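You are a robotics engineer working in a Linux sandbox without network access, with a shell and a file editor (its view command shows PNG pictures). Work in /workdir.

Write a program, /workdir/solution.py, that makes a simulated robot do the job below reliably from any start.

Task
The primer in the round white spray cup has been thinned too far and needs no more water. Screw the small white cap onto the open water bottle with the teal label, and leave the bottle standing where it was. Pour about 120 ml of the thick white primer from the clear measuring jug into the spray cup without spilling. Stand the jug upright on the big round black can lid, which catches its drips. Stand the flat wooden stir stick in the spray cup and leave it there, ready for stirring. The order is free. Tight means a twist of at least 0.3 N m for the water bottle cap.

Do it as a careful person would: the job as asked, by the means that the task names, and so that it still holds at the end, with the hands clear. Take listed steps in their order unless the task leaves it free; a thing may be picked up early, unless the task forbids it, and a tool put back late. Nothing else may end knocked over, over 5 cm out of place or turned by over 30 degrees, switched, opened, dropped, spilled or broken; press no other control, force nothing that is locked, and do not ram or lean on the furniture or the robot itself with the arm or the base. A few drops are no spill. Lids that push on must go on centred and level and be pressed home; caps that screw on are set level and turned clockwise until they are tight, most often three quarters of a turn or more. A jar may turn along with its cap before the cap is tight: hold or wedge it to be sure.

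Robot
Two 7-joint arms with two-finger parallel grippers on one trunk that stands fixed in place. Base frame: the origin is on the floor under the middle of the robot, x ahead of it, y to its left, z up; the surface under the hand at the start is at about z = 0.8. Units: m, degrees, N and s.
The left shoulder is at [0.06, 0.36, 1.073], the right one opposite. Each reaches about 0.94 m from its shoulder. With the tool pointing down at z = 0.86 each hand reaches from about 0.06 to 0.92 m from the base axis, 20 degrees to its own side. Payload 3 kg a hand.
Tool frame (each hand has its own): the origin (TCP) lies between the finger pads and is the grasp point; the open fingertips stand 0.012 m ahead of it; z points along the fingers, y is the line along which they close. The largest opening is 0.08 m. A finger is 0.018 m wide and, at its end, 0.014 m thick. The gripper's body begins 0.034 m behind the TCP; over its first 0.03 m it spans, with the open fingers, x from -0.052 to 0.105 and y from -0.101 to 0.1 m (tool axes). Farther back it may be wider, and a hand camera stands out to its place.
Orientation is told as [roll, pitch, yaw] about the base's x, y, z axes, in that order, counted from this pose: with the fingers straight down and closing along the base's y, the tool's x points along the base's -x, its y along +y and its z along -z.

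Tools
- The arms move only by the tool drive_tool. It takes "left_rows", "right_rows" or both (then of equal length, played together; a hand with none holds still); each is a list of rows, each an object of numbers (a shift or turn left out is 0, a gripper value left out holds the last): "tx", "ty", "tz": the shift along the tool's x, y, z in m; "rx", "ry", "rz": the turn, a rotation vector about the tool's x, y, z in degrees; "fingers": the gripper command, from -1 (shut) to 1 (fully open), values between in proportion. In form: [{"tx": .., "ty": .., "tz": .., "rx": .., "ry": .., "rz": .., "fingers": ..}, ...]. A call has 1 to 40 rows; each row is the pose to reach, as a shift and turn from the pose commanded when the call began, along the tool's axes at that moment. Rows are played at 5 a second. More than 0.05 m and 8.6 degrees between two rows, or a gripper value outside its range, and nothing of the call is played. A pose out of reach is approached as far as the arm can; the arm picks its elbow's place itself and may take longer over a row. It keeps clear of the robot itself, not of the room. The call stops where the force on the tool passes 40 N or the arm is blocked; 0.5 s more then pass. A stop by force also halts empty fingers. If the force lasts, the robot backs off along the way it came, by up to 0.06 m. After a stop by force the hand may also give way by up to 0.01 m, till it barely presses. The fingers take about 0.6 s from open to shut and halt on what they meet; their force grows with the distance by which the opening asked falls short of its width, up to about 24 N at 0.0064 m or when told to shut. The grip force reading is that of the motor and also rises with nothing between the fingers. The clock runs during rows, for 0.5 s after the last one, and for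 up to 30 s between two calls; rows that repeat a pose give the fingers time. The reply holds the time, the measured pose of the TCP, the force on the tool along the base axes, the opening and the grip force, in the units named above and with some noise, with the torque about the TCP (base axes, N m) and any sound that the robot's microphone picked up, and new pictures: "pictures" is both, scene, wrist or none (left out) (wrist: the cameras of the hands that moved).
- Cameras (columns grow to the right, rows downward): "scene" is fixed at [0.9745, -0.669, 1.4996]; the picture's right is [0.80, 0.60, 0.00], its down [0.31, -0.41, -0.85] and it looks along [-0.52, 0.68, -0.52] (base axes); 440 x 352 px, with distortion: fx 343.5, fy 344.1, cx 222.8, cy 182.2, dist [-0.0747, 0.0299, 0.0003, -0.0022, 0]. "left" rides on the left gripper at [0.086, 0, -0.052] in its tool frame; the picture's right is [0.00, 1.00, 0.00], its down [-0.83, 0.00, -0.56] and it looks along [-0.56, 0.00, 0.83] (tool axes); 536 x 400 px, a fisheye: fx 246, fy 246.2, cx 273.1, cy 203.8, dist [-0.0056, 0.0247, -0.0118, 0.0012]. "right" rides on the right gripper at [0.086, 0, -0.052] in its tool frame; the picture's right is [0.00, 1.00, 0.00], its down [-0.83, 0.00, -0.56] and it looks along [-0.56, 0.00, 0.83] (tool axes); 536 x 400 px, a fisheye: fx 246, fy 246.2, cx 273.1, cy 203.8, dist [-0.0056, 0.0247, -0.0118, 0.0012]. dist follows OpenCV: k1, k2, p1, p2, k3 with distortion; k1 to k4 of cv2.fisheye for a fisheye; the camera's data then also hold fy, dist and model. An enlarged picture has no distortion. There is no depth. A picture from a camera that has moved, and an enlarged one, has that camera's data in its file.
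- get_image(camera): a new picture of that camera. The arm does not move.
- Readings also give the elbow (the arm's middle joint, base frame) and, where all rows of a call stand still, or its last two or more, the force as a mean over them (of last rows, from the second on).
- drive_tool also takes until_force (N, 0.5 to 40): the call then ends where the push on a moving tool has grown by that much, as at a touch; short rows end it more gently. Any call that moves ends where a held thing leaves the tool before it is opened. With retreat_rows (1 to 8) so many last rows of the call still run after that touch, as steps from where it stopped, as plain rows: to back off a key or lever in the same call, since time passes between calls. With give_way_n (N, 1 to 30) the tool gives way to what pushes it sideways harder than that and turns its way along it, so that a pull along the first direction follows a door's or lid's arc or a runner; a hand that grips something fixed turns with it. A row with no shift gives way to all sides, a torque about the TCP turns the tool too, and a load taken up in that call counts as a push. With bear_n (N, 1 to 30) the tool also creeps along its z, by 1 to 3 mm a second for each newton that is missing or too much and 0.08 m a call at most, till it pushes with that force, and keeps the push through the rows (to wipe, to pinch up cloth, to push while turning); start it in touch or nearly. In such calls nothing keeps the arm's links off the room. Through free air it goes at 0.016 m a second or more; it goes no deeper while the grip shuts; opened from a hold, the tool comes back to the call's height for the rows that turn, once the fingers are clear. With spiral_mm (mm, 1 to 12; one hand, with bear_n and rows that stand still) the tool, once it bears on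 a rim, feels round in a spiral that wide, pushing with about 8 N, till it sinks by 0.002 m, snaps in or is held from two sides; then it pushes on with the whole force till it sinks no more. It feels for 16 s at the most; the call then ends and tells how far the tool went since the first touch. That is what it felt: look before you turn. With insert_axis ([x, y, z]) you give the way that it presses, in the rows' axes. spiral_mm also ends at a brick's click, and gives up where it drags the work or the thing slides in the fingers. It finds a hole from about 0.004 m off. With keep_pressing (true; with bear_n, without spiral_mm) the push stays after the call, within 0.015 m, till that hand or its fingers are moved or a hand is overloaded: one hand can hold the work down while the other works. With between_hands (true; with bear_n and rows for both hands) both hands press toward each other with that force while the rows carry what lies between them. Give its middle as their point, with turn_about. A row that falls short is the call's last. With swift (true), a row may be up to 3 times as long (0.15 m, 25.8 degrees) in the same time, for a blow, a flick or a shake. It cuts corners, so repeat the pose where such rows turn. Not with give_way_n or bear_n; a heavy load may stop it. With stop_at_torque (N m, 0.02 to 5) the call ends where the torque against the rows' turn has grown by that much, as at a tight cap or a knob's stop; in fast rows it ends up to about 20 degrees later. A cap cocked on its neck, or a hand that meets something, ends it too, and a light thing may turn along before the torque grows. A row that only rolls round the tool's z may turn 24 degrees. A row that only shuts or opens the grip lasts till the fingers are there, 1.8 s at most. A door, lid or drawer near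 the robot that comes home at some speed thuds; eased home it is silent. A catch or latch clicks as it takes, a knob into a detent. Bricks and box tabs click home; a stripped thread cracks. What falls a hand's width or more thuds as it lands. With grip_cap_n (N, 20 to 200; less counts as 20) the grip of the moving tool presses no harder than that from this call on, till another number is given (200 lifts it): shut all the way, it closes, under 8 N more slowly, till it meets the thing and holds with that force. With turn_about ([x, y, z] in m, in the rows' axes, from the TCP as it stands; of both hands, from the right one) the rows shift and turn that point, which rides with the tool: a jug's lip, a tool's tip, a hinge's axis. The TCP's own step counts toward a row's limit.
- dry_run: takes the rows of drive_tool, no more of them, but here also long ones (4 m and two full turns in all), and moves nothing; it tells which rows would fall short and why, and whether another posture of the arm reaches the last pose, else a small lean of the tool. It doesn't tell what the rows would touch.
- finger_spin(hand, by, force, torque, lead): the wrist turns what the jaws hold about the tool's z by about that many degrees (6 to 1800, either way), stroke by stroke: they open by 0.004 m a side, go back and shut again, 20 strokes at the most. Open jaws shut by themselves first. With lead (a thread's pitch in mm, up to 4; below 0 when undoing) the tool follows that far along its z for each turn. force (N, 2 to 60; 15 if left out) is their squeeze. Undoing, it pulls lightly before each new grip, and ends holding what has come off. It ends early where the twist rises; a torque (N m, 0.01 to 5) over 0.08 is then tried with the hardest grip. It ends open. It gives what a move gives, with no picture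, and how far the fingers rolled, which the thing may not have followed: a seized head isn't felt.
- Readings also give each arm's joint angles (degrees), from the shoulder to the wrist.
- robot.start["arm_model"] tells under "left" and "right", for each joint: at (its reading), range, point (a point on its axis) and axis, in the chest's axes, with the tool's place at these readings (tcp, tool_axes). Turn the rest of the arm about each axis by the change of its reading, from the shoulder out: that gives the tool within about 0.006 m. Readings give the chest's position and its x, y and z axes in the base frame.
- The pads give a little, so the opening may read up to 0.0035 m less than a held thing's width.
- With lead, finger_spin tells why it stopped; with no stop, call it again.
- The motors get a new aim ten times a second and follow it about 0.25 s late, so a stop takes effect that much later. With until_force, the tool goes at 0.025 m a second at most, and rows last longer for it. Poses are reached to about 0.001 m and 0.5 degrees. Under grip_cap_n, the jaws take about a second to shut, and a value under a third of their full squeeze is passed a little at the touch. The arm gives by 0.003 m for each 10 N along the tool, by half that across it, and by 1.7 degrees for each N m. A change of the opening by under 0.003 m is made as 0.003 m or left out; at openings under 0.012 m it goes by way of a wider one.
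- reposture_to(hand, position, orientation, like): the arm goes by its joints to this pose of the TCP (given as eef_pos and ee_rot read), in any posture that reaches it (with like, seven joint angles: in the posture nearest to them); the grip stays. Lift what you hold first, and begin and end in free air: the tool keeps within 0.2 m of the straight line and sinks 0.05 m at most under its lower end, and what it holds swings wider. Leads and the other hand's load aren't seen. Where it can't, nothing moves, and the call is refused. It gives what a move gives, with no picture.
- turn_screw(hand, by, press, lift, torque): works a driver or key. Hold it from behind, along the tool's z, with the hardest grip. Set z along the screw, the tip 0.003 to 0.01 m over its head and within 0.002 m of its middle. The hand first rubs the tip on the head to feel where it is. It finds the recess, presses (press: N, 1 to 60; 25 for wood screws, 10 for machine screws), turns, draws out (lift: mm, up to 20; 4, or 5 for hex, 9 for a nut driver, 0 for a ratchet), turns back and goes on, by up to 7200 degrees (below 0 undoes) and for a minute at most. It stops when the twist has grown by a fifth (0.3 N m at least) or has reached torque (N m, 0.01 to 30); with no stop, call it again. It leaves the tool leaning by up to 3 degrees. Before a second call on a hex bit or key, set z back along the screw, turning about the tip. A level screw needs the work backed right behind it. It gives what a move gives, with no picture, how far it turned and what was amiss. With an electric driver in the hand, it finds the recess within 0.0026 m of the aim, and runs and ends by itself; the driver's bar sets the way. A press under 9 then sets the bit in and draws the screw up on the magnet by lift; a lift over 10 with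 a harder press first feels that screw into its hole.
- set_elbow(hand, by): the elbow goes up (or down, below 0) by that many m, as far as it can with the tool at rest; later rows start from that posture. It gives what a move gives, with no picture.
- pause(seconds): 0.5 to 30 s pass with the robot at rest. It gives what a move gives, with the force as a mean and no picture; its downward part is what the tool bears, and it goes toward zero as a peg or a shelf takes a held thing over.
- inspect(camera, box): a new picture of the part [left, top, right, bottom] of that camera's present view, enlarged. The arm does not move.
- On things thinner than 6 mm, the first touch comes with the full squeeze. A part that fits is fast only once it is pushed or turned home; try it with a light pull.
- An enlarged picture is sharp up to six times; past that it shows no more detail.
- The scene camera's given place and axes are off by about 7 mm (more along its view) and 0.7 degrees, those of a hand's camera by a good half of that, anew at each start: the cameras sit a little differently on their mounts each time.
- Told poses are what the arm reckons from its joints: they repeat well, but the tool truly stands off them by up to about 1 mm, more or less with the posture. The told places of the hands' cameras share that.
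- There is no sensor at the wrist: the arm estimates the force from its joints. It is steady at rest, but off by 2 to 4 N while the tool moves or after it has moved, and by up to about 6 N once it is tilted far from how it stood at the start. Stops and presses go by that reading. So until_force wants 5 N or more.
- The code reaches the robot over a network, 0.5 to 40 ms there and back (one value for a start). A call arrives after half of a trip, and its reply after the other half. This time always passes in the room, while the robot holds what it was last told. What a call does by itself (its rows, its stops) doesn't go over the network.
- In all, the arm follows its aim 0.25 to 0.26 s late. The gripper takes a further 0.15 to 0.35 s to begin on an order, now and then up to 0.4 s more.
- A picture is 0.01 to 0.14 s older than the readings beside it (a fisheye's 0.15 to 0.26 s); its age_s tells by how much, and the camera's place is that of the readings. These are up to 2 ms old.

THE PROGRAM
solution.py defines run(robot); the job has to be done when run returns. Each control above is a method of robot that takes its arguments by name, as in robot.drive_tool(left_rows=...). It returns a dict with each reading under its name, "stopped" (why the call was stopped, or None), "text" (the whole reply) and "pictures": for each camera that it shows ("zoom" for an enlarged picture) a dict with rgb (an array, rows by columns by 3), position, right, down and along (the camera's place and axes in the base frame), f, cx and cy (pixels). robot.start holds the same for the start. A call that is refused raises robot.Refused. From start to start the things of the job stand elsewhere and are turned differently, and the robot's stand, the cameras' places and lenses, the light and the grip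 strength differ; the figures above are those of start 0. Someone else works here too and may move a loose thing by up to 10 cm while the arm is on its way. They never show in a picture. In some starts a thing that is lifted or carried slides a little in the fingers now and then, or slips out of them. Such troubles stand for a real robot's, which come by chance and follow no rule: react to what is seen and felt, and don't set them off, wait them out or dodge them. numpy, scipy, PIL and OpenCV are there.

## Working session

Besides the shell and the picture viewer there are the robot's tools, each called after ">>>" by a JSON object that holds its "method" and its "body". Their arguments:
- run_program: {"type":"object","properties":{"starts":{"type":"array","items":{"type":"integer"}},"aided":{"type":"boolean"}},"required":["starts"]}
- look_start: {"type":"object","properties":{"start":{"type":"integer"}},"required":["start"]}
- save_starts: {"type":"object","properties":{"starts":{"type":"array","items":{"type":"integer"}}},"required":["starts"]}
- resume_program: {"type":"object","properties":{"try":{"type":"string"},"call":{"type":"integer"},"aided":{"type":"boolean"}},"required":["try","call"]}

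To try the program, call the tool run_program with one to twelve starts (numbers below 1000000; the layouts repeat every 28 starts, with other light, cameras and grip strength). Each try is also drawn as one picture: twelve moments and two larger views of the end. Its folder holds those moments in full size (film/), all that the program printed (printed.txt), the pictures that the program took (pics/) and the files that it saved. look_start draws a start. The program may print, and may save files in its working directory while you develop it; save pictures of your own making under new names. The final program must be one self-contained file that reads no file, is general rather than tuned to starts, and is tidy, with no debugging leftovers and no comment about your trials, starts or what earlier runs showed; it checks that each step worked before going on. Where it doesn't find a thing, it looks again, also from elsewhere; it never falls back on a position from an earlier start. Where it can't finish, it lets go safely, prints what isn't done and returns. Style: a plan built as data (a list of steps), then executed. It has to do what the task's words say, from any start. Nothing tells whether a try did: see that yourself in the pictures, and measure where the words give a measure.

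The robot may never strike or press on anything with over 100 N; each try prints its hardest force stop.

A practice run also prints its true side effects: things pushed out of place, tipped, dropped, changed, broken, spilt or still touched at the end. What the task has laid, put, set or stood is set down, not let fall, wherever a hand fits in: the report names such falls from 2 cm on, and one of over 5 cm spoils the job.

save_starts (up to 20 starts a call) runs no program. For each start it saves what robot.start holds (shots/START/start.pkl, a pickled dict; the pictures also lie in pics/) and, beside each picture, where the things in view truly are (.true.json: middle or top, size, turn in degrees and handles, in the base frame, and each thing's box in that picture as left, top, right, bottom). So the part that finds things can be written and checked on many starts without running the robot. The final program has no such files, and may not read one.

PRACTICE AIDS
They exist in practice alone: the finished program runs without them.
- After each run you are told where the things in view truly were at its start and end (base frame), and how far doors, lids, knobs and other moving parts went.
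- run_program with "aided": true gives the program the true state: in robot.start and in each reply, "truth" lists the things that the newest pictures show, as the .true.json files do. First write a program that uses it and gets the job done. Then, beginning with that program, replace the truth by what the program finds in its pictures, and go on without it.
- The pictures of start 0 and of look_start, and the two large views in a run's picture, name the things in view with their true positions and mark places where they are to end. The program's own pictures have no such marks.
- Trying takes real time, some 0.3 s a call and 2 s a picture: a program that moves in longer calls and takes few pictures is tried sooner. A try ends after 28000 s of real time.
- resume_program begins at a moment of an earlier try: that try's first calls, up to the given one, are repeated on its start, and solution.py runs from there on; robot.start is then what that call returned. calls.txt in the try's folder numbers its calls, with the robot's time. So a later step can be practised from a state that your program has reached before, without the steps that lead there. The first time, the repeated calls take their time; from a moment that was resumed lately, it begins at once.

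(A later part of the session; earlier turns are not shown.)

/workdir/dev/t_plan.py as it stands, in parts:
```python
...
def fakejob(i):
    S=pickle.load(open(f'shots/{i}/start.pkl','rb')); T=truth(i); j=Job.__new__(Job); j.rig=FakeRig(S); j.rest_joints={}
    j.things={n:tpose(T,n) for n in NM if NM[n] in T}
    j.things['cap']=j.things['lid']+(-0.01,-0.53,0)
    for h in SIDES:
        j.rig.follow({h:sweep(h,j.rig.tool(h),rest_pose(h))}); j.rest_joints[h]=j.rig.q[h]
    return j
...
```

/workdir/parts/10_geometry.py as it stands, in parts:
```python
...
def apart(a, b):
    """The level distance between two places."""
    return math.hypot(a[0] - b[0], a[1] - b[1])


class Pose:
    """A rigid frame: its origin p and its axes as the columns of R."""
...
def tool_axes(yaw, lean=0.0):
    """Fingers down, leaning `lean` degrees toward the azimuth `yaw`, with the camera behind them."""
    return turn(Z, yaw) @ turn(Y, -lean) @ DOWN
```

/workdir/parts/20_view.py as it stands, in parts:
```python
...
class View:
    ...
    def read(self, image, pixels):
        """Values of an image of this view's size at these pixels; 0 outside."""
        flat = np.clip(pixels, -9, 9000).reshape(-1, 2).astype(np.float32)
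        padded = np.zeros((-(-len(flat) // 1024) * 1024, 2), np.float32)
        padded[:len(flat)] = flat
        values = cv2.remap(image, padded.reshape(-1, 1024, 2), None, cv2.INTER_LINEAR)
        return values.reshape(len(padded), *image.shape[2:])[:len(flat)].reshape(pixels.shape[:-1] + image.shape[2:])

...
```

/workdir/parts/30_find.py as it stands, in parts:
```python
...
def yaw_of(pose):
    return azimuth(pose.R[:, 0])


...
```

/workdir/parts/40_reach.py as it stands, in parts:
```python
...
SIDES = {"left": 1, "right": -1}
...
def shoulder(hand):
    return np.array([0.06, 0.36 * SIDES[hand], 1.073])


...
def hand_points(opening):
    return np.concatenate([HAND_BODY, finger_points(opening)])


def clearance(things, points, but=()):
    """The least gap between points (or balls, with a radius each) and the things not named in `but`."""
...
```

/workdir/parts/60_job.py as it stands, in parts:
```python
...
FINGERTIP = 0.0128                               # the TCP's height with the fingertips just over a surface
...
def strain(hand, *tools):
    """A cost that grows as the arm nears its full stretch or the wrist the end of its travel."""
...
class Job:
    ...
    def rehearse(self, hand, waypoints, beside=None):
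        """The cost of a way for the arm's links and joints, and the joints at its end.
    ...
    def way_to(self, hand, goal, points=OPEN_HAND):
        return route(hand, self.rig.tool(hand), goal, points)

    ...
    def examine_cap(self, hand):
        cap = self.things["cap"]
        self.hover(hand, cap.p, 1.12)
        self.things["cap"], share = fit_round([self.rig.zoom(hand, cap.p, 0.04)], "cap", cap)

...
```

```bash
cd /workdir && cat parts/60_job.py parts/90_run.py
```

```text
# ----------------------------------------------------------------------------- the job

PORTION = 120.0                                  # ml
SURVEY = [((0.46, 0.20, 1.14), 0, -34), ((0.60, 0.22, 1.17), 0, 0),       # the left hand's place, yaw and lean
          ((0.50, 0.25, 1.15), -80, 0), ((0.55, 0.25, 1.15), -165, 0)]
LEAST_EVIDENCE = {"cup": 0.42, "jug": 0.5, "lid": 0.45, "bottle": 0.28, "stick": 0.55, "cap": 0.4, "can": 0.12}
FINGERTIP = 0.0128                               # the TCP's height with the fingertips just over a surface
OPEN_HAND = hand_points(0.08)


def jug_grip(around, lean, flipped):
    """The tool in the jug's frame when it pinches the wall `around` degrees from the handle."""
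    out, height = heading(180 + around), JUG_TOP - (0.024 - 0.0003 * abs(lean))
    z = unit(-Z - 0.066 * out)
    y = unit(out - z * (out @ z)) * (-1 if flipped else 1)
    z = turn(y, lean) @ z
    return Pose((bore(height) + 0.001) * out + height * Z, np.column_stack([np.cross(y, z), y, z]))


def pouring(cup, way, tilt, above=0.024):
    """The jug with its spout over the cup's mouth, pointing along the azimuth `way`."""
    spout = Pose(at(cup.p, CUP_TOP + above) + 0.002 * heading(way), turn(Z, way) @ turn(Y, tilt))
    return spout @ Pose((-SPOUT_TIP, 0, -JUG_TOP))


def strain(hand, *tools):
    """A cost that grows as the arm nears its full stretch or the wrist the end of its travel."""
    cost = 0.0
    for tool in tools:
        reach, roll = spare_reach(hand, tool), abs(wrist_roll(hand, tool)[1])
        if reach < 0.004 or roll > 170:
            return math.inf
        cost = max(cost, max(0.0, 1 - reach / 0.07) ** 2 + max(0.0, roll / 110 - 1))
    return cost


def crowding(gap, least, ample):
    """A cost for a clearance: none from `ample` on, unbearable under `least`."""
    return math.inf if gap < least else max(0.0, (ample - gap) / (ample - least))


class Job:
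    def __init__(self, robot):
        self.rig = Rig(robot)
        self.things = {}
        self.level = None
        self.rest_joints = {}

    # ------------------------------------------------------------------------- getting about

    def rehearse(self, hand, waypoints, beside=None):
        """The cost of a way for the arm's links and joints, and the joints at its end.

        `beside` gives the other arm's joints, if they will differ from what they are now.
        """
        arm, joints, trail = self.rig.arms[hand], self.rig.joints(hand), []
        for pose in paced(self.rig.tool(hand), waypoints, 2.0):
            joints = arm.track(joints, pose)
            if joints is None:
                return math.inf, None
            trail.append(joints)
        trail = trail[min(1, len(trail) - 1):] or [joints]
        balls = np.array([arm.balls(step) for step in trail])
        links, balls = balls[:, :-len(HAND_BALLS)].reshape(-1, 4), balls.reshape(-1, 1, 4)
        other = self.rig.arms[OTHER[hand]].balls(self.rig.joints(OTHER[hand]) if beside is None else beside)
        between = np.linalg.norm(balls[..., :3] - other[:, :3], axis=-1) - balls[..., 3] - other[:, 3]
        room = min(clearance(self.things, links), (links[:, 2] - links[:, 3]).min() - BENCH)
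        slack = np.degrees(np.minimum(trail - arm.low, arm.high - trail).min())
        return crowding(room, 0.008, 0.05) + crowding(between.min(), 0.015, 0.07) + crowding(slack, -1, 12), joints

    def choose(self, hand, options, way_of, what, further=None):
        """The best of the options (cost, ...) once its way, `way_of(...)`, has been rehearsed."""
        rehearsed = []
        for cost, *option in sorted(options, key=lambda o: o[0])[:400]:
            if cost == math.inf or (len(rehearsed) >= 3 and cost > sorted(r[0] for r in rehearsed)[0]) or len(rehearsed) > 40:
                break
            extra, joints = self.rehearse(hand, way_of(*option))
            if extra < math.inf and further:
                extra += further(joints)
            if extra < math.inf:
                rehearsed.append((cost + extra, option))
        for _, option in sorted(rehearsed, key=lambda r: r[0])[:12]:
            if self.rig.can_follow(hand, way_of(*option)):
                return option
        raise Trouble(f"the {hand} hand finds no way to {what}")

    def way_to(self, hand, goal, points=OPEN_HAND):
        return route(hand, self.rig.tool(hand), goal, points)

    def park(self, hand):
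        rig, rest = self.rig, rest_pose(hand)
        if apart(rig.tool(hand).p, rest.p) > 0.01:
            rig.move(hand, self.way_to(hand, rest), settle=0)
        if np.degrees(np.abs(rig.joints(hand) - self.rest_joints[hand]).max()) > 25:
            rig.call("reposture_to", hand=hand, position=rest.p.tolist(), orientation=[0, 0, 0],
                     like=np.degrees(self.rest_joints[hand]).tolist())

    # ------------------------------------------------------------------------- looking

    def survey(self):
        rig, views = self.rig, {hand: [] for hand in SIDES}
        for (x, y, z), yaw, lean in SURVEY:
            goals = {hand: Pose((x, side * y, z), tool_axes(side * yaw, lean)) for hand, side in SIDES.items()}
            rig.follow({hand: sweep(hand, rig.tool(hand), goal) for hand, goal in goals.items()},
                       opening=0.08, pictures="wrist")
            for hand in SIDES:
                views[hand].append(rig.view(hand, rig.state["pictures"][hand]))
        rig.follow({hand: sweep(hand, rig.tool(hand), rest_pose(hand)) for hand in SIDES}, settle=0)
        for hand in SIDES:
            self.rest_joints[hand] = rig.joints(hand)
            rig.mount[hand], agreed = calibrate(views[hand])
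        views = views["left"] + views["right"]
        for name in LEAST_EVIDENCE:
            pose, strength = self.search(views, name, ((0.5, 1.3), WORK_AREA[1]) if name == "can" else WORK_AREA)
            if strength >= LEAST_EVIDENCE[name]:
                self.things[name] = pose

    def search(self, views, name, area):
        if name == "stick":
            return spot_stick(views, area)
        taken = [(pose @ (offset * X), radius + 0.01) for other, pose in self.things.items()
                 if other not in (name, "lid" if name == "jug" else None) for offset, radius, _ in BULK[other]]
        return spot(views, name, area, taken)

    def hover(self, hand, place, height, lean=-18):
        """Bring the hand's camera straight above a place."""
        now, options = wrist_roll(hand, self.rig.tool(hand))[0], []
        for yaw in range(0, 360, 15):
            axes = tool_axes(yaw, lean)
            pose = Pose(at(place, height) - axes @ CAMERA, axes)
            options.append((strain(hand, pose) + abs(wrist_roll(hand, pose)[0] - now) / 200, pose))
        pose, = self.choose(hand, options, lambda pose: self.way_to(hand, pose), "look down on its work")
        self.rig.move(hand, self.way_to(hand, pose))

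    def examine_jug(self, hand):
        place = self.things["jug"]
        self.hover(hand, place.p, 1.17)
        view = self.rig.zoom(hand, place.p + 0.13 * Z, 0.098)
        foot, self.level, share = fit_primer(view, place)
        spout, lead = fit_spout(view, foot)
        self.things["jug"] = Pose(foot, turn(Z, spout))

    def examine_cup(self, hand):
        cup = self.things["cup"]
        way = at(cup.p - shoulder(hand), 0)
        place = shoulder(hand) + unit(way) * min(np.linalg.norm(way) - 0.06, 0.72)
        self.rig.move(hand, self.way_to(hand, Pose(at(place, 1.1), tool_axes(azimuth(way)))))
        self.things["cup"], share = fit_round([self.rig.zoom(hand, cup.p + 0.06 * Z, 0.1)], "cup", cup)

    # ------------------------------------------------------------------------- the primer

    def way_to_cup(self, hand, start, grip, way):
        load = np.concatenate([OPEN_HAND, grip.inverse() @ JUG_BODY])
        return route(hand, start, pouring(self.things["cup"], way, 45, 0.06) @ grip, load)

    def plan_pour(self, hand):
        jug, cup = self.things["jug"], self.things["cup"]
        home, fingers, options = azimuth(shoulder(hand) - cup.p), hand_points(0.03), []
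        for around, lean, flipped in itertools.product((26, -26, 36, -36, 50, -50), (0, 12, -12, 22, -22), (False, True)):
            grip = jug_grip(around, lean, flipped)
            grasp = jug @ grip
            cost = (abs(around) / 50 + abs(lean) / 60 + strain(hand, grasp, grasp + 0.23 * Z)
                    + crowding(clearance(self.things, grasp @ fingers, ["jug"]), 0.006, 0.03))
            if cost == math.inf:
                continue
            points = np.concatenate([grip @ HAND_BODY[::3], JUG_BODY[::2]])
            for way in home + np.arange(-90, 91, 15):
                poses = [pouring(cup, way, 45, 0.19), pouring(cup, way, 52), pouring(cup, way, 78)]
                total = cost + strain(hand, *(pose @ grip for pose in poses)) + abs(abs(way - home) - 50) / 200
                if total < math.inf:
                    gap = min(clearance(self.things, pose @ points, ["jug", "cup"]) for pose in poses)
                    options.append((total + crowding(gap, 0.015, 0.06), grip, way))

        def way_of(grip, way):
            return (self.way_to(hand, jug @ grip) + self.way_to_cup(hand, jug @ grip, grip, way)
                    + [pouring(cup, way, tilt) @ grip for tilt in (52, 78)])

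        return self.choose(hand, options, way_of, "pour")

    def take_jug(self, hand, grip):
        rig, grasp = self.rig, self.things["jug"] @ grip
        rig.move(hand, self.way_to(hand, grasp + 0.05 * Z), opening=0.028)
        rig.look(hand)
        rig.move(hand, [grasp], pace=0.3, until_force=8)
        width = rig.grip(hand, 0.0)
        rig.look(hand)
        jug = self.things.pop("jug")
        rig.move(hand, [grasp + 0.03 * Z], pace=0.25)
        rig.look(hand)

    def tip_jug(self, hand, grip, way, volume, tilt):
        rig, cup = self.rig, self.things["cup"]
        ready = tilt_keeping(volume) - 9
        waypoints = self.way_to_cup(hand, rig.tool(hand), grip, way)
        rig.move(hand, waypoints, pace=0.6)
        rig.look(hand), rig.zoom(OTHER[hand], cup.p + 0.15 * Z, 0.2)
        rig.move(hand, [pouring(cup, way, ready) @ grip], pace=0.3)
        rig.move(hand, [pouring(cup, way, t) @ grip for t in np.linspace(ready, tilt, 30)[1:]])
        rig.call("pause", seconds=15)
        rig.look(hand)
        rig.move(hand, [pouring(cup, way, t) @ grip for t in np.linspace(tilt, ready, 8)[1:]])
        rig.call("pause", seconds=4)
        rig.move(hand, waypoints[-1:], pace=0.3, settle=0)

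    def stand_jug(self, hand, grip):
        rig, foot = self.rig, at(self.things["lid"].p, BENCH + 0.008)
        now = wrist_roll(hand, rig.tool(hand))[0]
        points = np.concatenate([grip @ HAND_BODY[::2], JUG_BODY])
        load, options = grip.inverse() @ points, []
        for yaw in range(0, 360, 15):
            jug = Pose(foot, turn(Z, yaw))
            options.append((strain(hand, jug @ grip, jug @ grip + 0.22 * Z) + abs(wrist_roll(hand, jug @ grip)[0] - now) / 200
                            + crowding(clearance(self.things, jug @ points, ["lid", "stick"]), 0.01, 0.06), jug))
        jug, = self.choose(hand, options, lambda jug: self.way_to(hand, jug @ grip, load), "the lid")
        rig.move(hand, self.way_to(hand, jug @ grip + 0.03 * Z, load), pace=0.6)
        rig.look(hand)
        rig.follow({hand: [jug @ grip + -0.012 * Z]}, pace=0.05, until_force=5)
        rig.grip(hand, 0.028)
        rig.move(hand, [rig.tool(hand) + 0.06 * Z], pace=0.4, settle=0)
        self.things["jug"] = jug

    def pour_primer(self):
        hand = min(SIDES, key=lambda h: apart(shoulder(h), self.things["cup"].p))
        self.examine_cup(hand)
        self.examine_jug(hand)
        volume = millilitres(self.level)
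        grip, way = self.plan_pour(hand)
        self.take_jug(hand, grip)
        tilt = tilt_keeping(volume - PORTION + 10)
        self.tip_jug(hand, grip, way, volume, tilt)
        self.stand_jug(hand, grip)
        self.examine_jug(hand)
        print(f"poured {volume - millilitres(self.level):.0f} ml of {volume:.0f} at {tilt:.1f}")
        self.park(hand)

    # ------------------------------------------------------------------------- the cap

    def examine_cap(self, hand):
        cap = self.things["cap"]
        self.hover(hand, cap.p, 1.12)
        self.things["cap"], share = fit_round([self.rig.zoom(hand, cap.p, 0.04)], "cap", cap)

    def examine_neck(self, hand):
        bottle = self.things["bottle"]
        self.hover(hand, bottle.p, 1.125)
        view = self.rig.zoom(hand, at(bottle.p, BOTTLE_TOP), 0.03)
        self.things["bottle"], share = fit_neck(view, bottle, unit(at(self.rig.tool(OTHER[hand]).R[:, 1], 0)))

    def take_cap(self, hand):
        rig, cap = self.rig, self.things["cap"]
        now, points, options = wrist_roll(hand, rig.tool(hand))[0], hand_points(0.046), []
        for yaw, lean in itertools.product(range(0, 360, 15), (0, 8, -8, 15, -15, -25)):
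            grasp = Pose(cap.p + (FINGERTIP + 0.0001 * abs(lean)) * Z, tool_axes(yaw, lean))
            gap = min(clearance(self.things, (grasp + up * Z) @ points, ["cap"]) for up in (0, 0.05))
            options.append((2 * bool(lean) + abs(lean) / 30 + strain(hand, grasp) + crowding(gap, 0.004, 0.025)
                            + abs(wrist_roll(hand, grasp)[0] - now) / 400, grasp, lean))
        grasp, lean = self.choose(hand, options, lambda grasp, _: self.way_to(hand, grasp), "the cap")
        rig.move(hand, self.way_to(hand, grasp + 0.03 * Z), opening=0.046)
        rig.zoom(hand, cap.p, 0.04)
        rig.move(hand, [grasp], pace=0.15, until_force=8)
        width = rig.grip(hand, 0.0)
        self.cap_offset, share = fit_held_cap([rig.zoom(hand, grasp @ (0.008 * Z), 0.025)])
        del self.things["cap"]
        return lean

    def move_cap_clear(self, hand):
        rig, grasp = self.rig, self.rig.tool(hand)
        points, options = hand_points(0.046), []
        for way, far in itertools.product(range(0, 360, 20), (0.04, 0.07, 0.1)):
            goal = grasp + far * heading(way)
            level = Pose(goal.p, tool_axes(wrist_roll(hand, goal)[0]))
            gap = min(clearance(self.things, grasp.toward(goal, share) @ points) for share in (0.3, 0.6, 1))
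            room = clearance(self.things, np.array([at(goal.p, BENCH)]), ["stick"])
            if grasp.p[0] - 0.03 < goal.p[0] < grasp.p[0] + 0.04:
                options.append((10 * (0.3 * far - min(room, 0.14)) + crowding(gap, 0.004, 0.02), goal, level))
        goal, level = self.choose(hand, options, lambda goal, level: [goal, level], "a free place for the cap")
        rig.move(hand, [grasp + 0.008 * Z, goal + 0.008 * Z, goal + 0.0005 * Z], pace=0.3)
        rig.grip(hand, 0.046)
        self.things["cap"] = Pose(at(goal.p, BENCH))

    def screwing_pose(self, hand):
        neck = at(self.things["bottle"].p, BOTTLE_TOP + 0.0078)
        return Pose(neck, tool_axes(azimuth(neck - shoulder(hand)) - 45 * SIDES[hand]))

    def hold_bottle(self, hand):
        rig, bottle = self.rig, self.things["bottle"]
        out, options = azimuth(bottle.p - shoulder(hand)), []
        for off, (lean, roll, height) in itertools.product(range(-80, 81, 10), ((76, 0, 0.905), (86, 180, 0.89))):
            grasp = Pose(at(bottle.p, height) - 0.005 * heading(out + off), tool_axes(out + off, lean) @ turn(Z, roll))
            before = grasp + -0.06 * heading(out + off)
            gap = min(clearance(self.things, pose @ OPEN_HAND, ["bottle"]) for pose in (grasp, before))
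            options.append((strain(hand, grasp, before) + crowding(gap, 0.012, 0.05) + roll / 360, grasp, before))
        screwing = self.screwing_pose(OTHER[hand])
        turning = self.way_to(OTHER[hand], screwing) + [screwing @ Pose(R=turn(Z, a)) for a in (60, 0, -60)]
        grasp, before = self.choose(hand, options, lambda grasp, before: self.way_to(hand, before) + [grasp],
                                    "hold the bottle", lambda joints: self.rehearse(OTHER[hand], turning, joints)[0])
        rig.move(hand, self.way_to(hand, before), opening=0.08)
        rig.look(hand)
        rig.move(hand, [grasp], pace=0.2, until_force=8)
        width = rig.grip(hand, 0.056)
        return before

    def screw_cap(self):
        rig, hand, holder = self.rig, "right", "left"
        self.examine_neck(hand)
        self.examine_cap(hand)
        if self.take_cap(hand):
            self.move_cap_clear(hand)
            self.examine_cap(hand)
            self.take_cap(hand)
        self.park(hand)
        before = self.hold_bottle(holder)
        self.examine_neck(hand)
        offset, share = fit_held_cap([rig.zoom(hand, rig.tool(hand) @ (0.008 * Z), 0.025)])
        seat = self.screwing_pose(hand)
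        seat = seat @ Pose((0, -self.cap_offset[1], 0))
        rig.move(hand, sweep(hand, rig.tool(hand), seat + 0.04 * Z) + [seat + 0.018 * Z], pace=0.5)
        rig.follow({hand: [seat + -0.004 * Z]}, pace=0.04, until_force=5)
        offset2, share2 = fit_held_cap([rig.zoom(hand, rig.tool(hand) @ (0.008 * Z), 0.025)])
        first = rig.tool(hand).p - seat.p
        reply = rig.call("drive_tool", **{f"{hand}_rows": [{"tz": 0.0}] * 3}, bear_n=8, spiral_mm=4)
        print("cap", np.round(self.cap_offset * 1000, 1), np.round(offset * 1000, 1), round(share, 2), np.round(offset2 * 1000, 1), round(share2, 2),
              "touch", np.round(first * 1000, 1), "spiral", np.round((rig.tool(hand).p - seat.p) * 1000, 1), reply["stopped"])
        rig.grip(holder, 0.048)
        reply = rig.call("finger_spin", hand=hand, by=540, force=24, torque=0.45, lead=3)
        print(reply["fingers rolled"], reply["stopped"])
        rig.move(hand, [rig.tool(hand) + 0.04 * Z], pace=0.4)
        rig.zoom(hand, at(self.things["bottle"].p, BOTTLE_TOP), 0.03)
        self.park(hand)
        for opening in (0.056, 0.06, 0.064, 0.08):
            rig.grip(holder, opening)
        rig.move(holder, [before], pace=0.3, settle=0)
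        self.park(holder)

    # ------------------------------------------------------------------------- the stick

    def examine_stick(self, hand):
        stick = self.things["stick"]
        middle = stick @ (STICK_LENGTH / 2 * X)
        self.hover(hand, middle, 1.14, -28)
        self.things["stick"], share = fit_stick([self.rig.zoom(hand, middle, 0.17)], stick)

    def plan_stick(self, hand):
        stick, cup = self.things["stick"], self.things["cup"]
        out, points, options = azimuth(cup.p - shoulder(hand)), hand_points(0.044), []
        for along, yaw in itertools.product((0.195, 0.242, 0.285), (180, 0)):
            grip = Pose((along, 0, FINGERTIP), tool_axes(yaw))
            grasp = stick @ grip
            cost = (abs(along - 0.2) * 5 + strain(hand, grasp)
                    + crowding(clearance(self.things, grasp @ points, ["stick"]), 0.004, 0.025))
            for off, lean in itertools.product(range(-90, 91, 15), (5, -5)) if cost < math.inf else ():
                tip = at(cup.p, BENCH + 0.008) + 0.0028 * lean * heading(out + off)
                stood = Pose(tip, turn(Z, out + off) @ turn(Y, lean - 90))
                tool = stood @ grip
                gap = min(clearance(self.things, pose @ points) for pose in (tool, tool @ Pose(-0.07 * Z)))
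                options.append((cost + strain(hand, tool, tool + 0.22 * Z) + 0.2 * (lean < 0) + crowding(gap, 0.012, 0.04),
                                grip, stood))

        def way_of(grip, stood):
            return self.way_to(hand, stick @ grip) + self.way_into_cup(hand, stick @ grip, grip, stood)

        return self.choose(hand, options, way_of, "stand the stick")

    def way_into_cup(self, hand, start, grip, stood):
        centred = Pose(at(self.things["cup"].p, stood.p[2]), stood.R) @ grip
        load = np.concatenate([OPEN_HAND, grip.inverse() @ STICK_OUTLINE])
        return route(hand, start, centred + 0.14 * Z, load) + [centred + 0.03 * Z, stood @ grip + 0.012 * Z]

    def stand_stick(self):
        rig = self.rig
        for hand in sorted(SIDES, key=lambda h: apart(shoulder(h), self.things["cup"].p)):
            try:
                self.plan_stick(hand)
                break
            except Trouble:
                continue
        self.examine_cup(hand)
        self.examine_stick(hand)
        stick = self.things["stick"]
        grip, stood = self.plan_stick(hand)
        rig.move(hand, self.way_to(hand, stick @ grip + 0.03 * Z), opening=0.044)
        rig.look(hand)
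        rig.move(hand, [stick @ grip], pace=0.15, until_force=8)
        width = rig.grip(hand, 0.0)
        rig.look(hand)
        del self.things["stick"]
        waypoints = self.way_into_cup(hand, rig.tool(hand), grip, stood)
        rig.move(hand, waypoints[:-2], pace=0.8)
        rig.look(hand), rig.zoom(OTHER[hand], self.things["cup"].p + 0.2 * Z, 0.2)
        rig.move(hand, waypoints[-2:], pace=0.3, until_force=8)
        rig.follow({hand: [stood @ grip + -0.008 * Z]}, pace=0.04, until_force=5)
        rig.grip(hand, 0.06)
        rig.move(hand, [rig.tool(hand) @ Pose(-0.07 * Z)], pace=0.3)
        rig.look(hand)
        print(tt("stick", "cup"))


PLAN = [
    ("look over the bench", Job.survey),
    ("pour the primer and stand the jug on the lid", Job.pour_primer),
    ("screw the cap onto the bottle", Job.screw_cap),
    ("stand the stick in the cup", Job.stand_stick),
]


def run(robot):
    job = Job(robot)
    for title, step in PLAN:
        try:
            step(job)
        except Trouble as trouble:
            print(f"not done: {title} ({trouble})")
            return
```

```bash
cd /workdir && cat dev/hooks.py dev/load.py dev/t_plan.py dev/logs.py dev/reach.py dev/t_spot.py
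```

```text
# ---- dev hooks: log calls, truth and pictures
import pickle as _pk, sys as _sys, time as _time
np.set_printoptions(precision=4, suppress=True, linewidth=200)
_NM={'cup':'spray cup','jug':'measuring jug','cap':'water bottle cap','lid':'primer can lid','bottle':'water bottle','can':'primer can','stick':'stir stick'}
_T={}; _LOG=[]; _VIEWS=[]; _TXT=[]
def _tpose(n):
    t=_T.get(_NM[n])
    if t is None: return None
    c=at(t['centre'],0.8)
    if n=='jug': return Pose(c-0.0145*heading(t['yaw']),turn(Z,t['yaw']+180))
    if n=='stick': return Pose(c+0.1525*heading(t['yaw']),turn(Z,t['yaw']+180))
    return Pose(c)
def _stack():
    f=_sys._getframe(2); out=[]
    while f is not None:
        if isinstance(f.f_locals.get('self'),Job) and len(f.f_code.co_name)>1 and not f.f_code.co_name.startswith(('_','<')): out.append(f.f_code.co_name)
        f=f.f_back
    return '/'.join(out[::-1])
def say(*a): _TXT.append(' '.join(str(x) for x in a))
_call=Rig.call
def _logged(self,name,**a):
    t0=_time.time(); r=_call(self,name,**a); dt=_time.time()-t0; where=_stack(); s=self.state; n=len(_LOG)+1
    for t in r.get('truth') or []: _T[t['name']]=dict(t)
    _LOG.append(dict(name=name,where=where,args={k:(v if 'rows' not in k else len(v)) for k,v in a.items()},truth={k:dict(v) for k,v in _T.items()},fresh=[t['name'] for t in r.get('truth') or []],
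        read={k:v for k,v in r.items() if k not in('pictures','truth')}))
    hs=[h for h in SIDES if h+'_rows' in a or a.get('hand')==h]
    if name=='dry_run':
        if any('fall short' in k for k in r): say(n,where,'DRY FAIL',r['text'][:160].replace('\n',' '))
    elif hs:
        h=hs[0]; say(n,'%.0fs(%.0f)'%(s['clock'],dt),where,h[0],np.array(s[h+'_eef_pos']),'w',s[h+'_width'],'F',s[h+'_ft_force'],'q',np.round(s[h+'_joint angles']).astype(int),'ez %.2f'%s[h+'_elbow'][2],(r['stopped'] or '')[:90],r.get('heard',''))
        if name=='finger_spin': say('   ',{k:v for k,v in r.items() if not k.startswith(('left_','right_','chest','text','truth','pictures'))},r['left_grasp_force'])
    return r
Rig.call=_logged
_view=Rig.view
def _kept(self,hand,picture):
    v=_view(self,hand,picture)
    _VIEWS.append(dict(n=len(_LOG),where=_stack(),hand=hand,pic={k:(cv2.imencode('.png',x)[1] if k=='rgb' else x) for k,x in picture.items()},tool=(v.tool.p,v.tool.R),width=v.opening,truth={k:dict(t) for k,t in _T.items()}))
    return v
Rig.view=_kept
def _report(name):
    f=getattr(Job,name)
    def g(self,*a,**k):
        r=f(self,*a,**k); o=[]
        for n,p in self.things.items():
            t=_tpose(n)
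            if t is not None and (name=='survey' or n in name or (n,name)==('bottle','examine_neck')):
                o.append('%s %+.1f,%+.1f'%(n,*(1000*(p.p-t.p)[:2]))+(' %+.1fdeg'%wrap(yaw_of(p)-yaw_of(t)) if n in('jug','stick') else ''))
        say('  =',name,*o,('level %.4f %.0fml'%(self.level,millilitres(self.level)) if 'jug' in name else '')); return r
    setattr(Job,name,g)
for _n in [n for n in vars(Job) if n.startswith(('examine','survey'))]: _report(_n)
_init=Job.__init__
def _keepjob(self,robot):
    global _JOB
    _JOB=self; _init(self,robot)
    for t in robot.start.get('truth') or []: _T[t['name']]=dict(t)
Job.__init__=_keepjob
_run=run
def run(robot):
    t0=_time.time()
    try: _run(robot)
    except Exception:
        import traceback; print(traceback.format_exc()[-900:])
    finally:
        open('log.txt','w').write('\n'.join(_TXT)+'\n')
        _pk.dump(dict(log=_LOG,views=_VIEWS,mount=_JOB.rig.mount),open('log.pkl','wb'))
        print('calls',len(_LOG),'pics',len(_VIEWS),'clock',_JOB.rig.state['clock'],'real %.0f'%(_time.time()-t0))

def tt(*names):
    return ' '.join('%s %s y%s t%s'%(n,_T[_NM[n]]['centre'],_T[_NM[n]]['yaw'],_T[_NM[n]]['tilt']) for n in names if _NM[n] in _T)
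import glob, pickle, sys, time, os
from PIL import Image, ImageDraw
for _f in sorted(glob.glob('/workdir/parts/*.py')): exec(compile(open(_f).read(),_f,'exec'))
np.set_printoptions(precision=4,suppress=True,linewidth=200)
sys.path.insert(0,'/workdir/dev')
from mont import mont
def toolpose(d): return Pose(d['pos'],Rotation.from_euler('xyz',d['rot'],degrees=True).as_matrix()@DOWN)
def mkview(d,mount=np.zeros(6)): return View(d['pic'],toolpose(d),d['width'],mount)
def dataset(run):
    data=pickle.load(open(run+'/data.pkl','rb'))
    mf=run+'/mount.pkl'
    if not os.path.exists(mf):
        pickle.dump({h:calibrate([mkview(d) for d in data if d['hand']==h and d['tag'].startswith('survey')])[0] for h in('left','right')},open(mf,'wb'))
    m=pickle.load(open(mf,'rb'))
    V={}
    for d in data:
        v=mkview(d,m[d['hand']]); v.truth=d['truth']; V[d['tag']+(d['hand'][0] if d['tag'].startswith('survey') else '')]=v
    return V,data[-1]['truth']
def draw(v,pts=(),col=(255,0,0),img=None,sc=1):
    im=np.clip(v.rgb,0,255).astype(np.uint8).copy() if img is None else img
    if sc!=1 and img is None: im=cv2.resize(im,None,fx=sc,fy=sc,interpolation=cv2.INTER_CUBIC)
    if len(pts):
        for u in (v.project(np.asarray(pts).reshape(-1,3))+0.5)*sc-0.5:
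            if np.all(np.abs(u)<5000): cv2.circle(im,(int(round(u[0])),int(round(u[1]))),0,col,-1)
    return im
def runviews(run,where=''):
    D=pickle.load(open(run+'/log.pkl','rb')); out=[]
    for d in D['views']:
        if where in d['where']+'$':
            pic=dict(d['pic']); pic['rgb']=cv2.imdecode(pic['rgb'],1)
            v=View(pic,Pose(*d['tool']),d['width'],D['mount'][d['hand']]); v.truth=d['truth']; v.where=d['where']; v.n=d['n']; v.hand=d['hand']; out.append(v)
    return out
def u8(v,sc=1): return cv2.resize(np.clip(v.rgb,0,255).astype(np.uint8),None,fx=sc,fy=sc,interpolation=cv2.INTER_AREA)
# offline planning test with a fake rig that tracks by the arm model
exec(open('/workdir/dev/t_spot.py').read().split("if __name__")[0])
from reach import truth
class FakeRig(Rig):
    def __init__(s,S):
        chest=Pose(S['chest position'],np.transpose(S['chest axes'])); s.arms={h:Arm(S['arm_model'][h],chest) for h in SIDES}
        s.q={h:np.radians(S[h+'_joint angles']) for h in SIDES}; s.state={}; s.w={h:0.08 for h in SIDES}; s.mount={h:np.zeros(6) for h in SIDES}
    def tool(s,h): return s.arms[h].frames(s.q[h])[2]
    def joints(s,h): return s.q[h]
    def opening(s,h): return s.w[h]
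    def can_follow(s,h,w): return True
    def follow(s,paths,pace=1,opening=None,settle=2,**o):
        for h,w in paths.items():
            for p in paced(s.tool(h),w):
                q=s.arms[h].track(s.q[h],p)
                if q is None: return 'short'
                s.q[h]=q
    def call(s,name,**a):
        if name=='reposture_to': s.q[a['hand']]=np.radians(a['like'])
        return {'stopped':None,'fingers rolled':0}
    def grip(s,h,o): return 0.03
    def look(s,h): pass
    def zoom(s,*a): pass
def tt(*a): return ''
fit_round=lambda v,n,g:(g,1); fit_primer=lambda v,g:(g.p,0.047,1); fit_neck=lambda v,g,s=0:(g,1); fit_stick=lambda v,g:(g,1); fit_held_cap=lambda v:(np.array([0,0,.0128]),1)
def fakejob(i):
    S=pickle.load(open(f'shots/{i}/start.pkl','rb')); T=truth(i); j=Job.__new__(Job); j.rig=FakeRig(S); j.rest_joints={}
    j.things={n:tpose(T,n) for n in NM if NM[n] in T}
    j.things['cap']=j.things['lid']+(-0.01,-0.53,0)
    for h in SIDES:
        j.rig.follow({h:sweep(h,j.rig.tool(h),rest_pose(h))}); j.rest_joints[h]=j.rig.q[h]
    return j
_ch=Job.choose; OUT=[]
def choose(self,hand,options,way_of,what,further=None):
    t0=time.time(); o=_ch(self,hand,options,way_of,what,further); c=[x[0] for x in options if x[1] is o[0] and all(a is b or np.isscalar(a) and a==b for a,b in zip(x[1:],o))][0]
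    r=self.rehearse(hand,way_of(*o))[0]
    if 'look' not in what: OUT.append('%s[%s] %.1f+%.1f %.0fs'%(what[-9:],hand[0],c,r,time.time()-t0))
    return o
Job.choose=choose
_print=print
if __name__=='__main__':
  for i in map(int,sys.argv[1:]):
    j=fakejob(i); OUT.clear(); print=lambda *a:None
    fit_spout=lambda v,f:(yaw_of(j.things['jug']),1)
    for title,step in PLAN[1:]:
        try: step(j)
        except Trouble as e:
            OUT.append('FAIL '+str(e)); 
            for h in SIDES: j.rig.q[h]=j.rest_joints[h]
    print=_print; print(i,' | '.join(OUT),flush=True)
import pickle,sys,numpy as np
def load(run): return pickle.load(open(run+'/log.pkl','rb'))
if __name__=='__main__':
    L=load(sys.argv[1])['log']; last={}
    for i,c in enumerate(L):
        o=[]
        for k,t in c['truth'].items():
            if len(sys.argv)>2 and not any(a in k for a in sys.argv[2:]): continue
            key=(t['centre'],t['yaw'],t['tilt'])
            if last.get(k)!=key: o.append('%s %s y%s t%s'%(k[-9:],*key))
            last[k]=key
        if o: print(i+1,c['where'][-22:],*o)
import sys,json,pickle,numpy as np
sys.path.insert(0,'dev')
from lib0 import *
Z=np.array([0,0,1.])
SH={'left':np.array([0.06,0.36,1.073]),'right':np.array([0.06,-0.36,1.073])}
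def truth(i):
    th={}
    for j in (i%28,i%28+28):
        if j>=40: continue
        for c in ['scene','left','right']:
            for t in json.load(open(f'/workdir/shots/{j}/pics/000_{c}.true.json'))['things']: th[t['name']]=t
    return th
def margin(h,p,z):
    C=p-0.207*z; v=SH[h]-C; a=v@z; r=np.linalg.norm(v-a*z); return 0.719-np.hypot(a,r-0.088)
def pourpose(cup,az,th,al,be,dep):
    # jug frame: x=spout dir
    w=rz(al)@np.array([-1.,0,0]); z=unit(-Z-0.08*w); y=unit(w-z*(w@z)); z=rot(y,be)@z
    g=(0.0588-0.08*dep)*w+(0.145-dep)*Z
    J=rz(az)@rot([0,1,0],th); sp=np.array([0.072,0,0.145])
    return np.array([cup[0],cup[1],0.945])+J@(g-sp),J@z
if __name__=='__main__':
  for i in range(28):
    cup=truth(i)['spray cup']['centre']; out=[]
    h=min(SH,key=lambda h:np.linalg.norm((SH[h]-cup)[:2])); d=np.linalg.norm((SH[h]-cup)[:2])
    if d<0.78: continue
    for al,bes,dep in [(22,[0],0.025),(22,[-25,25],0.012),(40,[0],0.025),(40,[-25,25],0.012),(60,[0],0.025),(60,[-25,25],0.012),(90,[0],.025),(90,[-25,25],.012)]:
        best=max((min(margin(h,*pourpose(cup,az,th,s*al,be,dep)) for th in (55,78)),az,s*al,be) for az in range(90,271,5) for s in(1,-1) for be in bes)
        out.append('%.3f(%d,%d,%d)'%best)
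    print(i,h,round(d,3),*out)
exec(open('/workdir/dev/load.py').read())
NM={'cup':'spray cup','jug':'measuring jug','cap':'water bottle cap','lid':'primer can lid','bottle':'water bottle','can':'primer can','stick':'stir stick'}
def tpose(T,n):
    if NM[n] not in T: return None
    t=T[NM[n]]; c=at(t['centre'],0.8)
    if n=='jug': return Pose(c-0.0145*heading(t['yaw']),turn(Z,t['yaw']+180))
    if n=='stick': return Pose(c+0.1525*heading(t['yaw']),turn(Z,t['yaw']+180))
    return Pose(c)
def err(a,b): return '%+.1f,%+.1f'%tuple(1000*(a.p-b.p)[:2])
if __name__=='__main__':
  for i in range(12):
    V,T=dataset(f'runs/008_start{i}'); vs=[v for k,v in V.items() if k.startswith('survey')]
    t0=time.time(); o=[]
    st,s=spot_stick(vs); t=tpose(T,'stick'); o.append('stick %s %.1f s%.2f'%(err(st,t),wrap(yaw_of(st)-yaw_of(t)),s))
    st,s=fit_stick([V['stick_z']],st); o.append('-> %s %.1f q%.2f'%(err(st,t),wrap(yaw_of(st)-yaw_of(t)),s))
    c,s=spot(vs,'cap',taken=[(st@(x*X),0.024) for x in np.arange(0,0.31,0.01)]); t=tpose(T,'cap'); o.append('| cap %s s%.2f'%(err(c,t),s))
    c,s=fit_round(vs,'cap',c); o.append('-> %s q%.2f'%(err(c,t),s))
    c,s=spot(vs,'cup'); t=tpose(T,'cup'); c,s=fit_round([V['cup_z']],'cup',c); o.append('| cup %s q%.2f'%(err(c,t),s))
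    c,s=spot(vs,'jug'); t=tpose(T,'jug'); f,h,q=fit_primer(V['jug_z'],c); y,m=fit_spout(V['jug_z'],f); o.append('| jug %s h%.1f q%.2f yaw %.0f m%.2f'%(err(Pose(f),t),h*1000,q,wrap(y-yaw_of(t)),m))
    print(i,*o,'%.0fs'%(time.time()-t0))
```

View /workdir/start0/pics/000_scene.png

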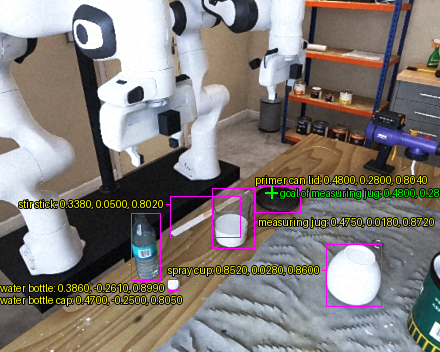

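```bash
cd /workdir && cat > dev/t_b.py <<'EOF'
exec(open('/workdir/dev/t_plan.py').read().split("if __name__=='__main__':\n  for i in map")[0])
for i in range(28):
    j=fakejob(i); t=j.things
    print(i,*['%s %.2f,%.2f'%(n,*t[n].p[:2]) for n in ('cup','jug','lid','bottle','cap') if n in t],'jy %.0f'%yaw_of(t['jug']),'cupL %.2f R %.2f'%(apart(shoulder('left'),t['cup'].p),apart(shoulder('right'),t['cup'].p)),'lidR %.2f'%apart(shoulder('right'),t['lid'].p),'cap-bot %.3f'%apart(t['cap'].p,t['bottle'].p))
EOF
python dev/t_b.py
```

```text
0 cup 0.85,0.03 jug 0.47,0.00 lid 0.48,0.28 bottle 0.39,-0.26 cap 0.47,-0.25 jy -93 cupL 0.86 R 0.88 lidR 0.77 cap-bot 0.085
1 cup 0.67,-0.16 jug 0.49,0.00 lid 0.48,0.28 bottle 0.45,-0.36 cap 0.47,-0.25 jy 91 cupL 0.81 R 0.64 lidR 0.77 cap-bot 0.111
2 cup 0.86,-0.13 jug 0.39,0.04 lid 0.38,0.28 bottle 0.40,-0.18 cap 0.37,-0.25 jy 94 cupL 0.94 R 0.83 lidR 0.72 cap-bot 0.077
3 cup 0.77,0.21 jug 0.52,0.11 lid 0.53,0.33 bottle 0.56,-0.05 cap 0.52,-0.20 jy -117 cupL 0.72 R 0.91 lidR 0.83 cap-bot 0.159
4 cup 0.69,-0.12 jug 0.41,0.08 lid 0.38,0.28 bottle 0.35,-0.12 cap 0.37,-0.25 jy 90 cupL 0.80 R 0.68 lidR 0.72 cap-bot 0.132
5 cup 0.61,-0.02 jug 0.36,-0.04 lid 0.38,0.18 bottle 0.34,-0.23 cap 0.37,-0.35 jy -99 cupL 0.67 R 0.65 lidR 0.63 cap-bot 0.122
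6 cup 0.74,-0.06 jug 0.51,0.13 lid 0.48,0.33 bottle 0.51,-0.07 cap 0.47,-0.20 jy 90 cupL 0.80 R 0.74 lidR 0.81 cap-bot 0.138
7 cup 0.80,-0.11 jug 0.43,-0.05 lid 0.43,0.23 bottle 0.44,-0.22 cap 0.42,-0.30 jy -75 cupL 0.88 R 0.78 lidR 0.70 cap-bot 0.078
8 cup 0.62,-0.14 jug 0.32,0.20 lid 0.43,0.38 bottle 0.40,0.02 cap 0.42,-0.15 jy 169 cupL 0.75 R 0.61 lidR 0.83 cap-bot 0.173
9 cup 0.73,0.00 jug 0.41,0.08 lid 0.38,0.28 bottle 0.39,-0.36 cap 0.37,-0.25 jy 90 cupL 0.76 R 0.76 lidR 0.72 cap-bot 0.114
10 cup 0.66,0.20 jug 0.41,0.08 lid 0.43,0.33 bottle 0.44,-0.10 cap 0.42,-0.20 jy 89 cupL 0.62 R 0.82 lidR 0.78 cap-bot 0.100
11 cup 0.70,-0.36 jug 0.37,-0.05 lid 0.38,0.18 bottle 0.39,-0.22 cap 0.37,-0.35 jy 114 cupL 0.97 R 0.64 lidR 0.63 cap-bot 0.132
12 cup 0.72,0.26 jug 0.52,0.17 lid 0.53,0.38 bottle 0.51,-0.02 cap 0.52,-0.15 jy 78 cupL 0.67 R 0.91 lidR 0.88 cap-bot 0.126
13 cup 0.81,0.06 jug 0.39,0.12 lid 0.38,0.33 bottle 0.39,-0.05 cap 0.37,-0.20 jy 91 cupL 0.81 R 0.86 lidR 0.76 cap-bot 0.149
14 cup 0.87,-0.03 jug 0.48,0.03 lid 0.48,0.28 bottle 0.48,-0.35 cap 0.47,-0.25 jy -99 cupL 0.90 R 0.88 lidR 0.77 cap-bot 0.104
15 cup 0.75,-0.11 jug 0.47,0.01 lid 0.48,0.33 bottle 0.37,-0.23 cap 0.47,-0.20 jy 74 cupL 0.84 R 0.74 lidR 0.81 cap-bot 0.108
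16 cup 0.88,-0.22 jug 0.51,-0.02 lid 0.48,0.18 bottle 0.40,-0.43 cap 0.47,-0.35 jy 90 cupL 1.00 R 0.83 lidR 0.68 cap-bot 0.108
17 cup 0.64,0.21 jug 0.41,0.13 lid 0.38,0.33 bottle 0.34,-0.13 cap 0.37,-0.20 jy 90 cupL 0.60 R 0.81 lidR 0.76 cap-bot 0.076
18 cup 0.63,-0.27 jug 0.41,0.03 lid 0.38,0.23 bottle 0.40,-0.14 cap 0.37,-0.30 jy 90 cupL 0.85 R 0.58 lidR 0.67 cap-bot 0.166
19 cup 0.68,0.14 jug 0.48,-0.01 lid 0.48,0.23 bottle 0.48,-0.38 cap 0.47,-0.30 jy 81 cupL 0.66 R 0.79 lidR 0.72 cap-bot 0.079
20 cup 0.64,0.09 jug 0.39,0.07 lid 0.38,0.33 bottle 0.41,-0.13 cap 0.37,-0.20 jy 98 cupL 0.64 R 0.74 lidR 0.76 cap-bot 0.081
21 cup 0.86,0.01 jug 0.57,0.05 lid 0.58,0.28 bottle 0.62,-0.37 cap 0.57,-0.25 jy 88 cupL 0.87 R 0.88 lidR 0.82 cap-bot 0.132
22 cup 0.73,0.07 jug 0.53,0.10 lid 0.53,0.33 bottle 0.52,-0.07 cap 0.52,-0.20 jy -71 cupL 0.73 R 0.80 lidR 0.83 cap-bot 0.127
23 cup 0.80,0.14 jug 0.46,0.16 lid 0.48,0.38 bottle 0.49,-0.03 cap 0.47,-0.15 jy 93 cupL 0.77 R 0.89 lidR 0.85 cap-bot 0.120
24 cup 0.82,0.09 jug 0.42,0.12 lid 0.43,0.33 bottle 0.34,-0.20 cap 0.42,-0.20 jy 114 cupL 0.81 R 0.88 lidR 0.78 cap-bot 0.082
25 cup 0.83,-0.18 jug 0.56,0.03 lid 0.53,0.23 bottle 0.53,-0.22 cap 0.52,-0.30 jy 90 cupL 0.94 R 0.79 lidR 0.75 cap-bot 0.082
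26 cup 0.84,-0.14 jug 0.46,0.13 lid 0.43,0.33 bottle 0.43,-0.04 cap 0.42,-0.20 jy 90 cupL 0.93 R 0.81 lidR 0.78 cap-bot 0.157
27 cup 0.83,0.02 jug 0.57,0.03 lid 0.58,0.28 bottle 0.62,-0.17 cap 0.57,-0.25 jy -116 cupL 0.84 R 0.86 lidR 0.82 cap-bot 0.092
```

```bash
cd /workdir && cat > dev/t_b.py <<'EOF'
exec(open('/workdir/dev/t_plan.py').read().split("if __name__=='__main__':\n  for i in map")[0])
j=fakejob(0); rig=j.rig; hand='right'
j.examine_cap(hand)
cap=j.things['cap']; points=hand_points(0.046)
for h in SIDES:
  for lean in (0,8,-8,15,-15,-25,25):
    o=[]
    for yaw in range(0,360,15):
        grasp = Pose(cap.p + (FINGERTIP + 0.0001 * abs(lean)) * Z, tool_axes(yaw, lean))
        gap = min(clearance(j.things, (grasp + up * Z) @ points, ["cap"]) for up in (0, 0.05))
        if gap>0.002:
            r,q=j.rehearse(h,j.way_to(h,grasp))
            o.append('%d:%.0fmm s%.1f r%.1f'%(yaw,gap*1000,strain(h,grasp),r))
    print(h,lean,*o)
EOF
python dev/t_b.py
```

```text
left 0 45:6mm s0.3 rinf 150:6mm s0.0 rinf 225:6mm s0.0 rinf 330:6mm s0.0 rinf
left 8 135:6mm s0.3 rinf 150:10mm s0.1 rinf 165:4mm s0.1 rinf 180:6mm s0.1 rinf 195:6mm s0.0 rinf 210:4mm s0.0 rinf 225:10mm s0.0 rinf 240:6mm s0.0 rinf
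left -8 45:8mm s0.3 rinf 60:6mm s0.5 rinf 315:6mm s0.2 rinf 330:8mm s0.1 rinf
left 15 135:11mm s0.7 rinf 150:13mm s0.5 rinf 165:10mm s0.4 rinf 180:12mm s0.2 rinf 195:12mm s0.1 rinf 210:10mm s0.0 rinf 225:13mm s0.0 rinf 240:10mm s0.0 rinf
left -15 45:8mm s0.3 rinf 60:10mm s0.5 rinf 315:11mm s0.6 rinf 330:8mm s0.5 rinf
left -25 45:8mm s0.3 rinf 60:17mm s0.5 rinf 315:17mm sinf rinf 330:8mm sinf rinf
left 25 135:17mm sinf rinf 150:20mm sinf rinf 165:19mm sinf rinf 180:22mm s0.6 rinf 195:22mm s0.2 rinf 210:19mm s0.0 rinf 225:20mm s0.0 rinf 240:17mm s0.0 rinf
right 0 45:6mm s0.0 rinf 150:6mm s0.0 rinf 225:6mm s0.5 rinf 330:6mm s0.0 rinf
right 8 135:6mm s0.0 rinf 150:10mm s0.0 rinf 165:4mm s0.0 rinf 180:6mm s0.1 rinf 195:6mm s0.2 rinf 210:4mm s0.4 rinf 225:10mm s0.5 rinf 240:6mm sinf rinf
right -8 45:8mm s0.0 rinf 60:6mm s0.0 rinf 315:6mm s0.0 rinf 330:8mm s0.0 rinf
right 15 135:11mm s0.0 rinf 150:13mm s0.0 rinf 165:10mm s0.0 rinf 180:12mm s0.1 rinf 195:12mm s0.2 rinf 210:10mm s0.4 rinf 225:13mm s0.5 rinf 240:10mm sinf rinf
right -15 45:8mm s0.0 rinf 60:10mm s0.0 rinf 315:11mm s0.0 rinf 330:8mm s0.0 rinf
right -25 45:8mm s0.0 r0.7 60:17mm s0.0 r0.9 315:17mm s0.0 r0.9 330:8mm s0.0 r0.7
right 25 135:17mm s0.0 r0.9 150:20mm s0.0 r0.7 165:19mm s0.0 r0.6 180:22mm s0.1 r0.5 195:22mm s0.2 r0.5 210:19mm s0.4 r0.6 225:20mm s0.5 r1.0 240:17mm sinf r1.9
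```

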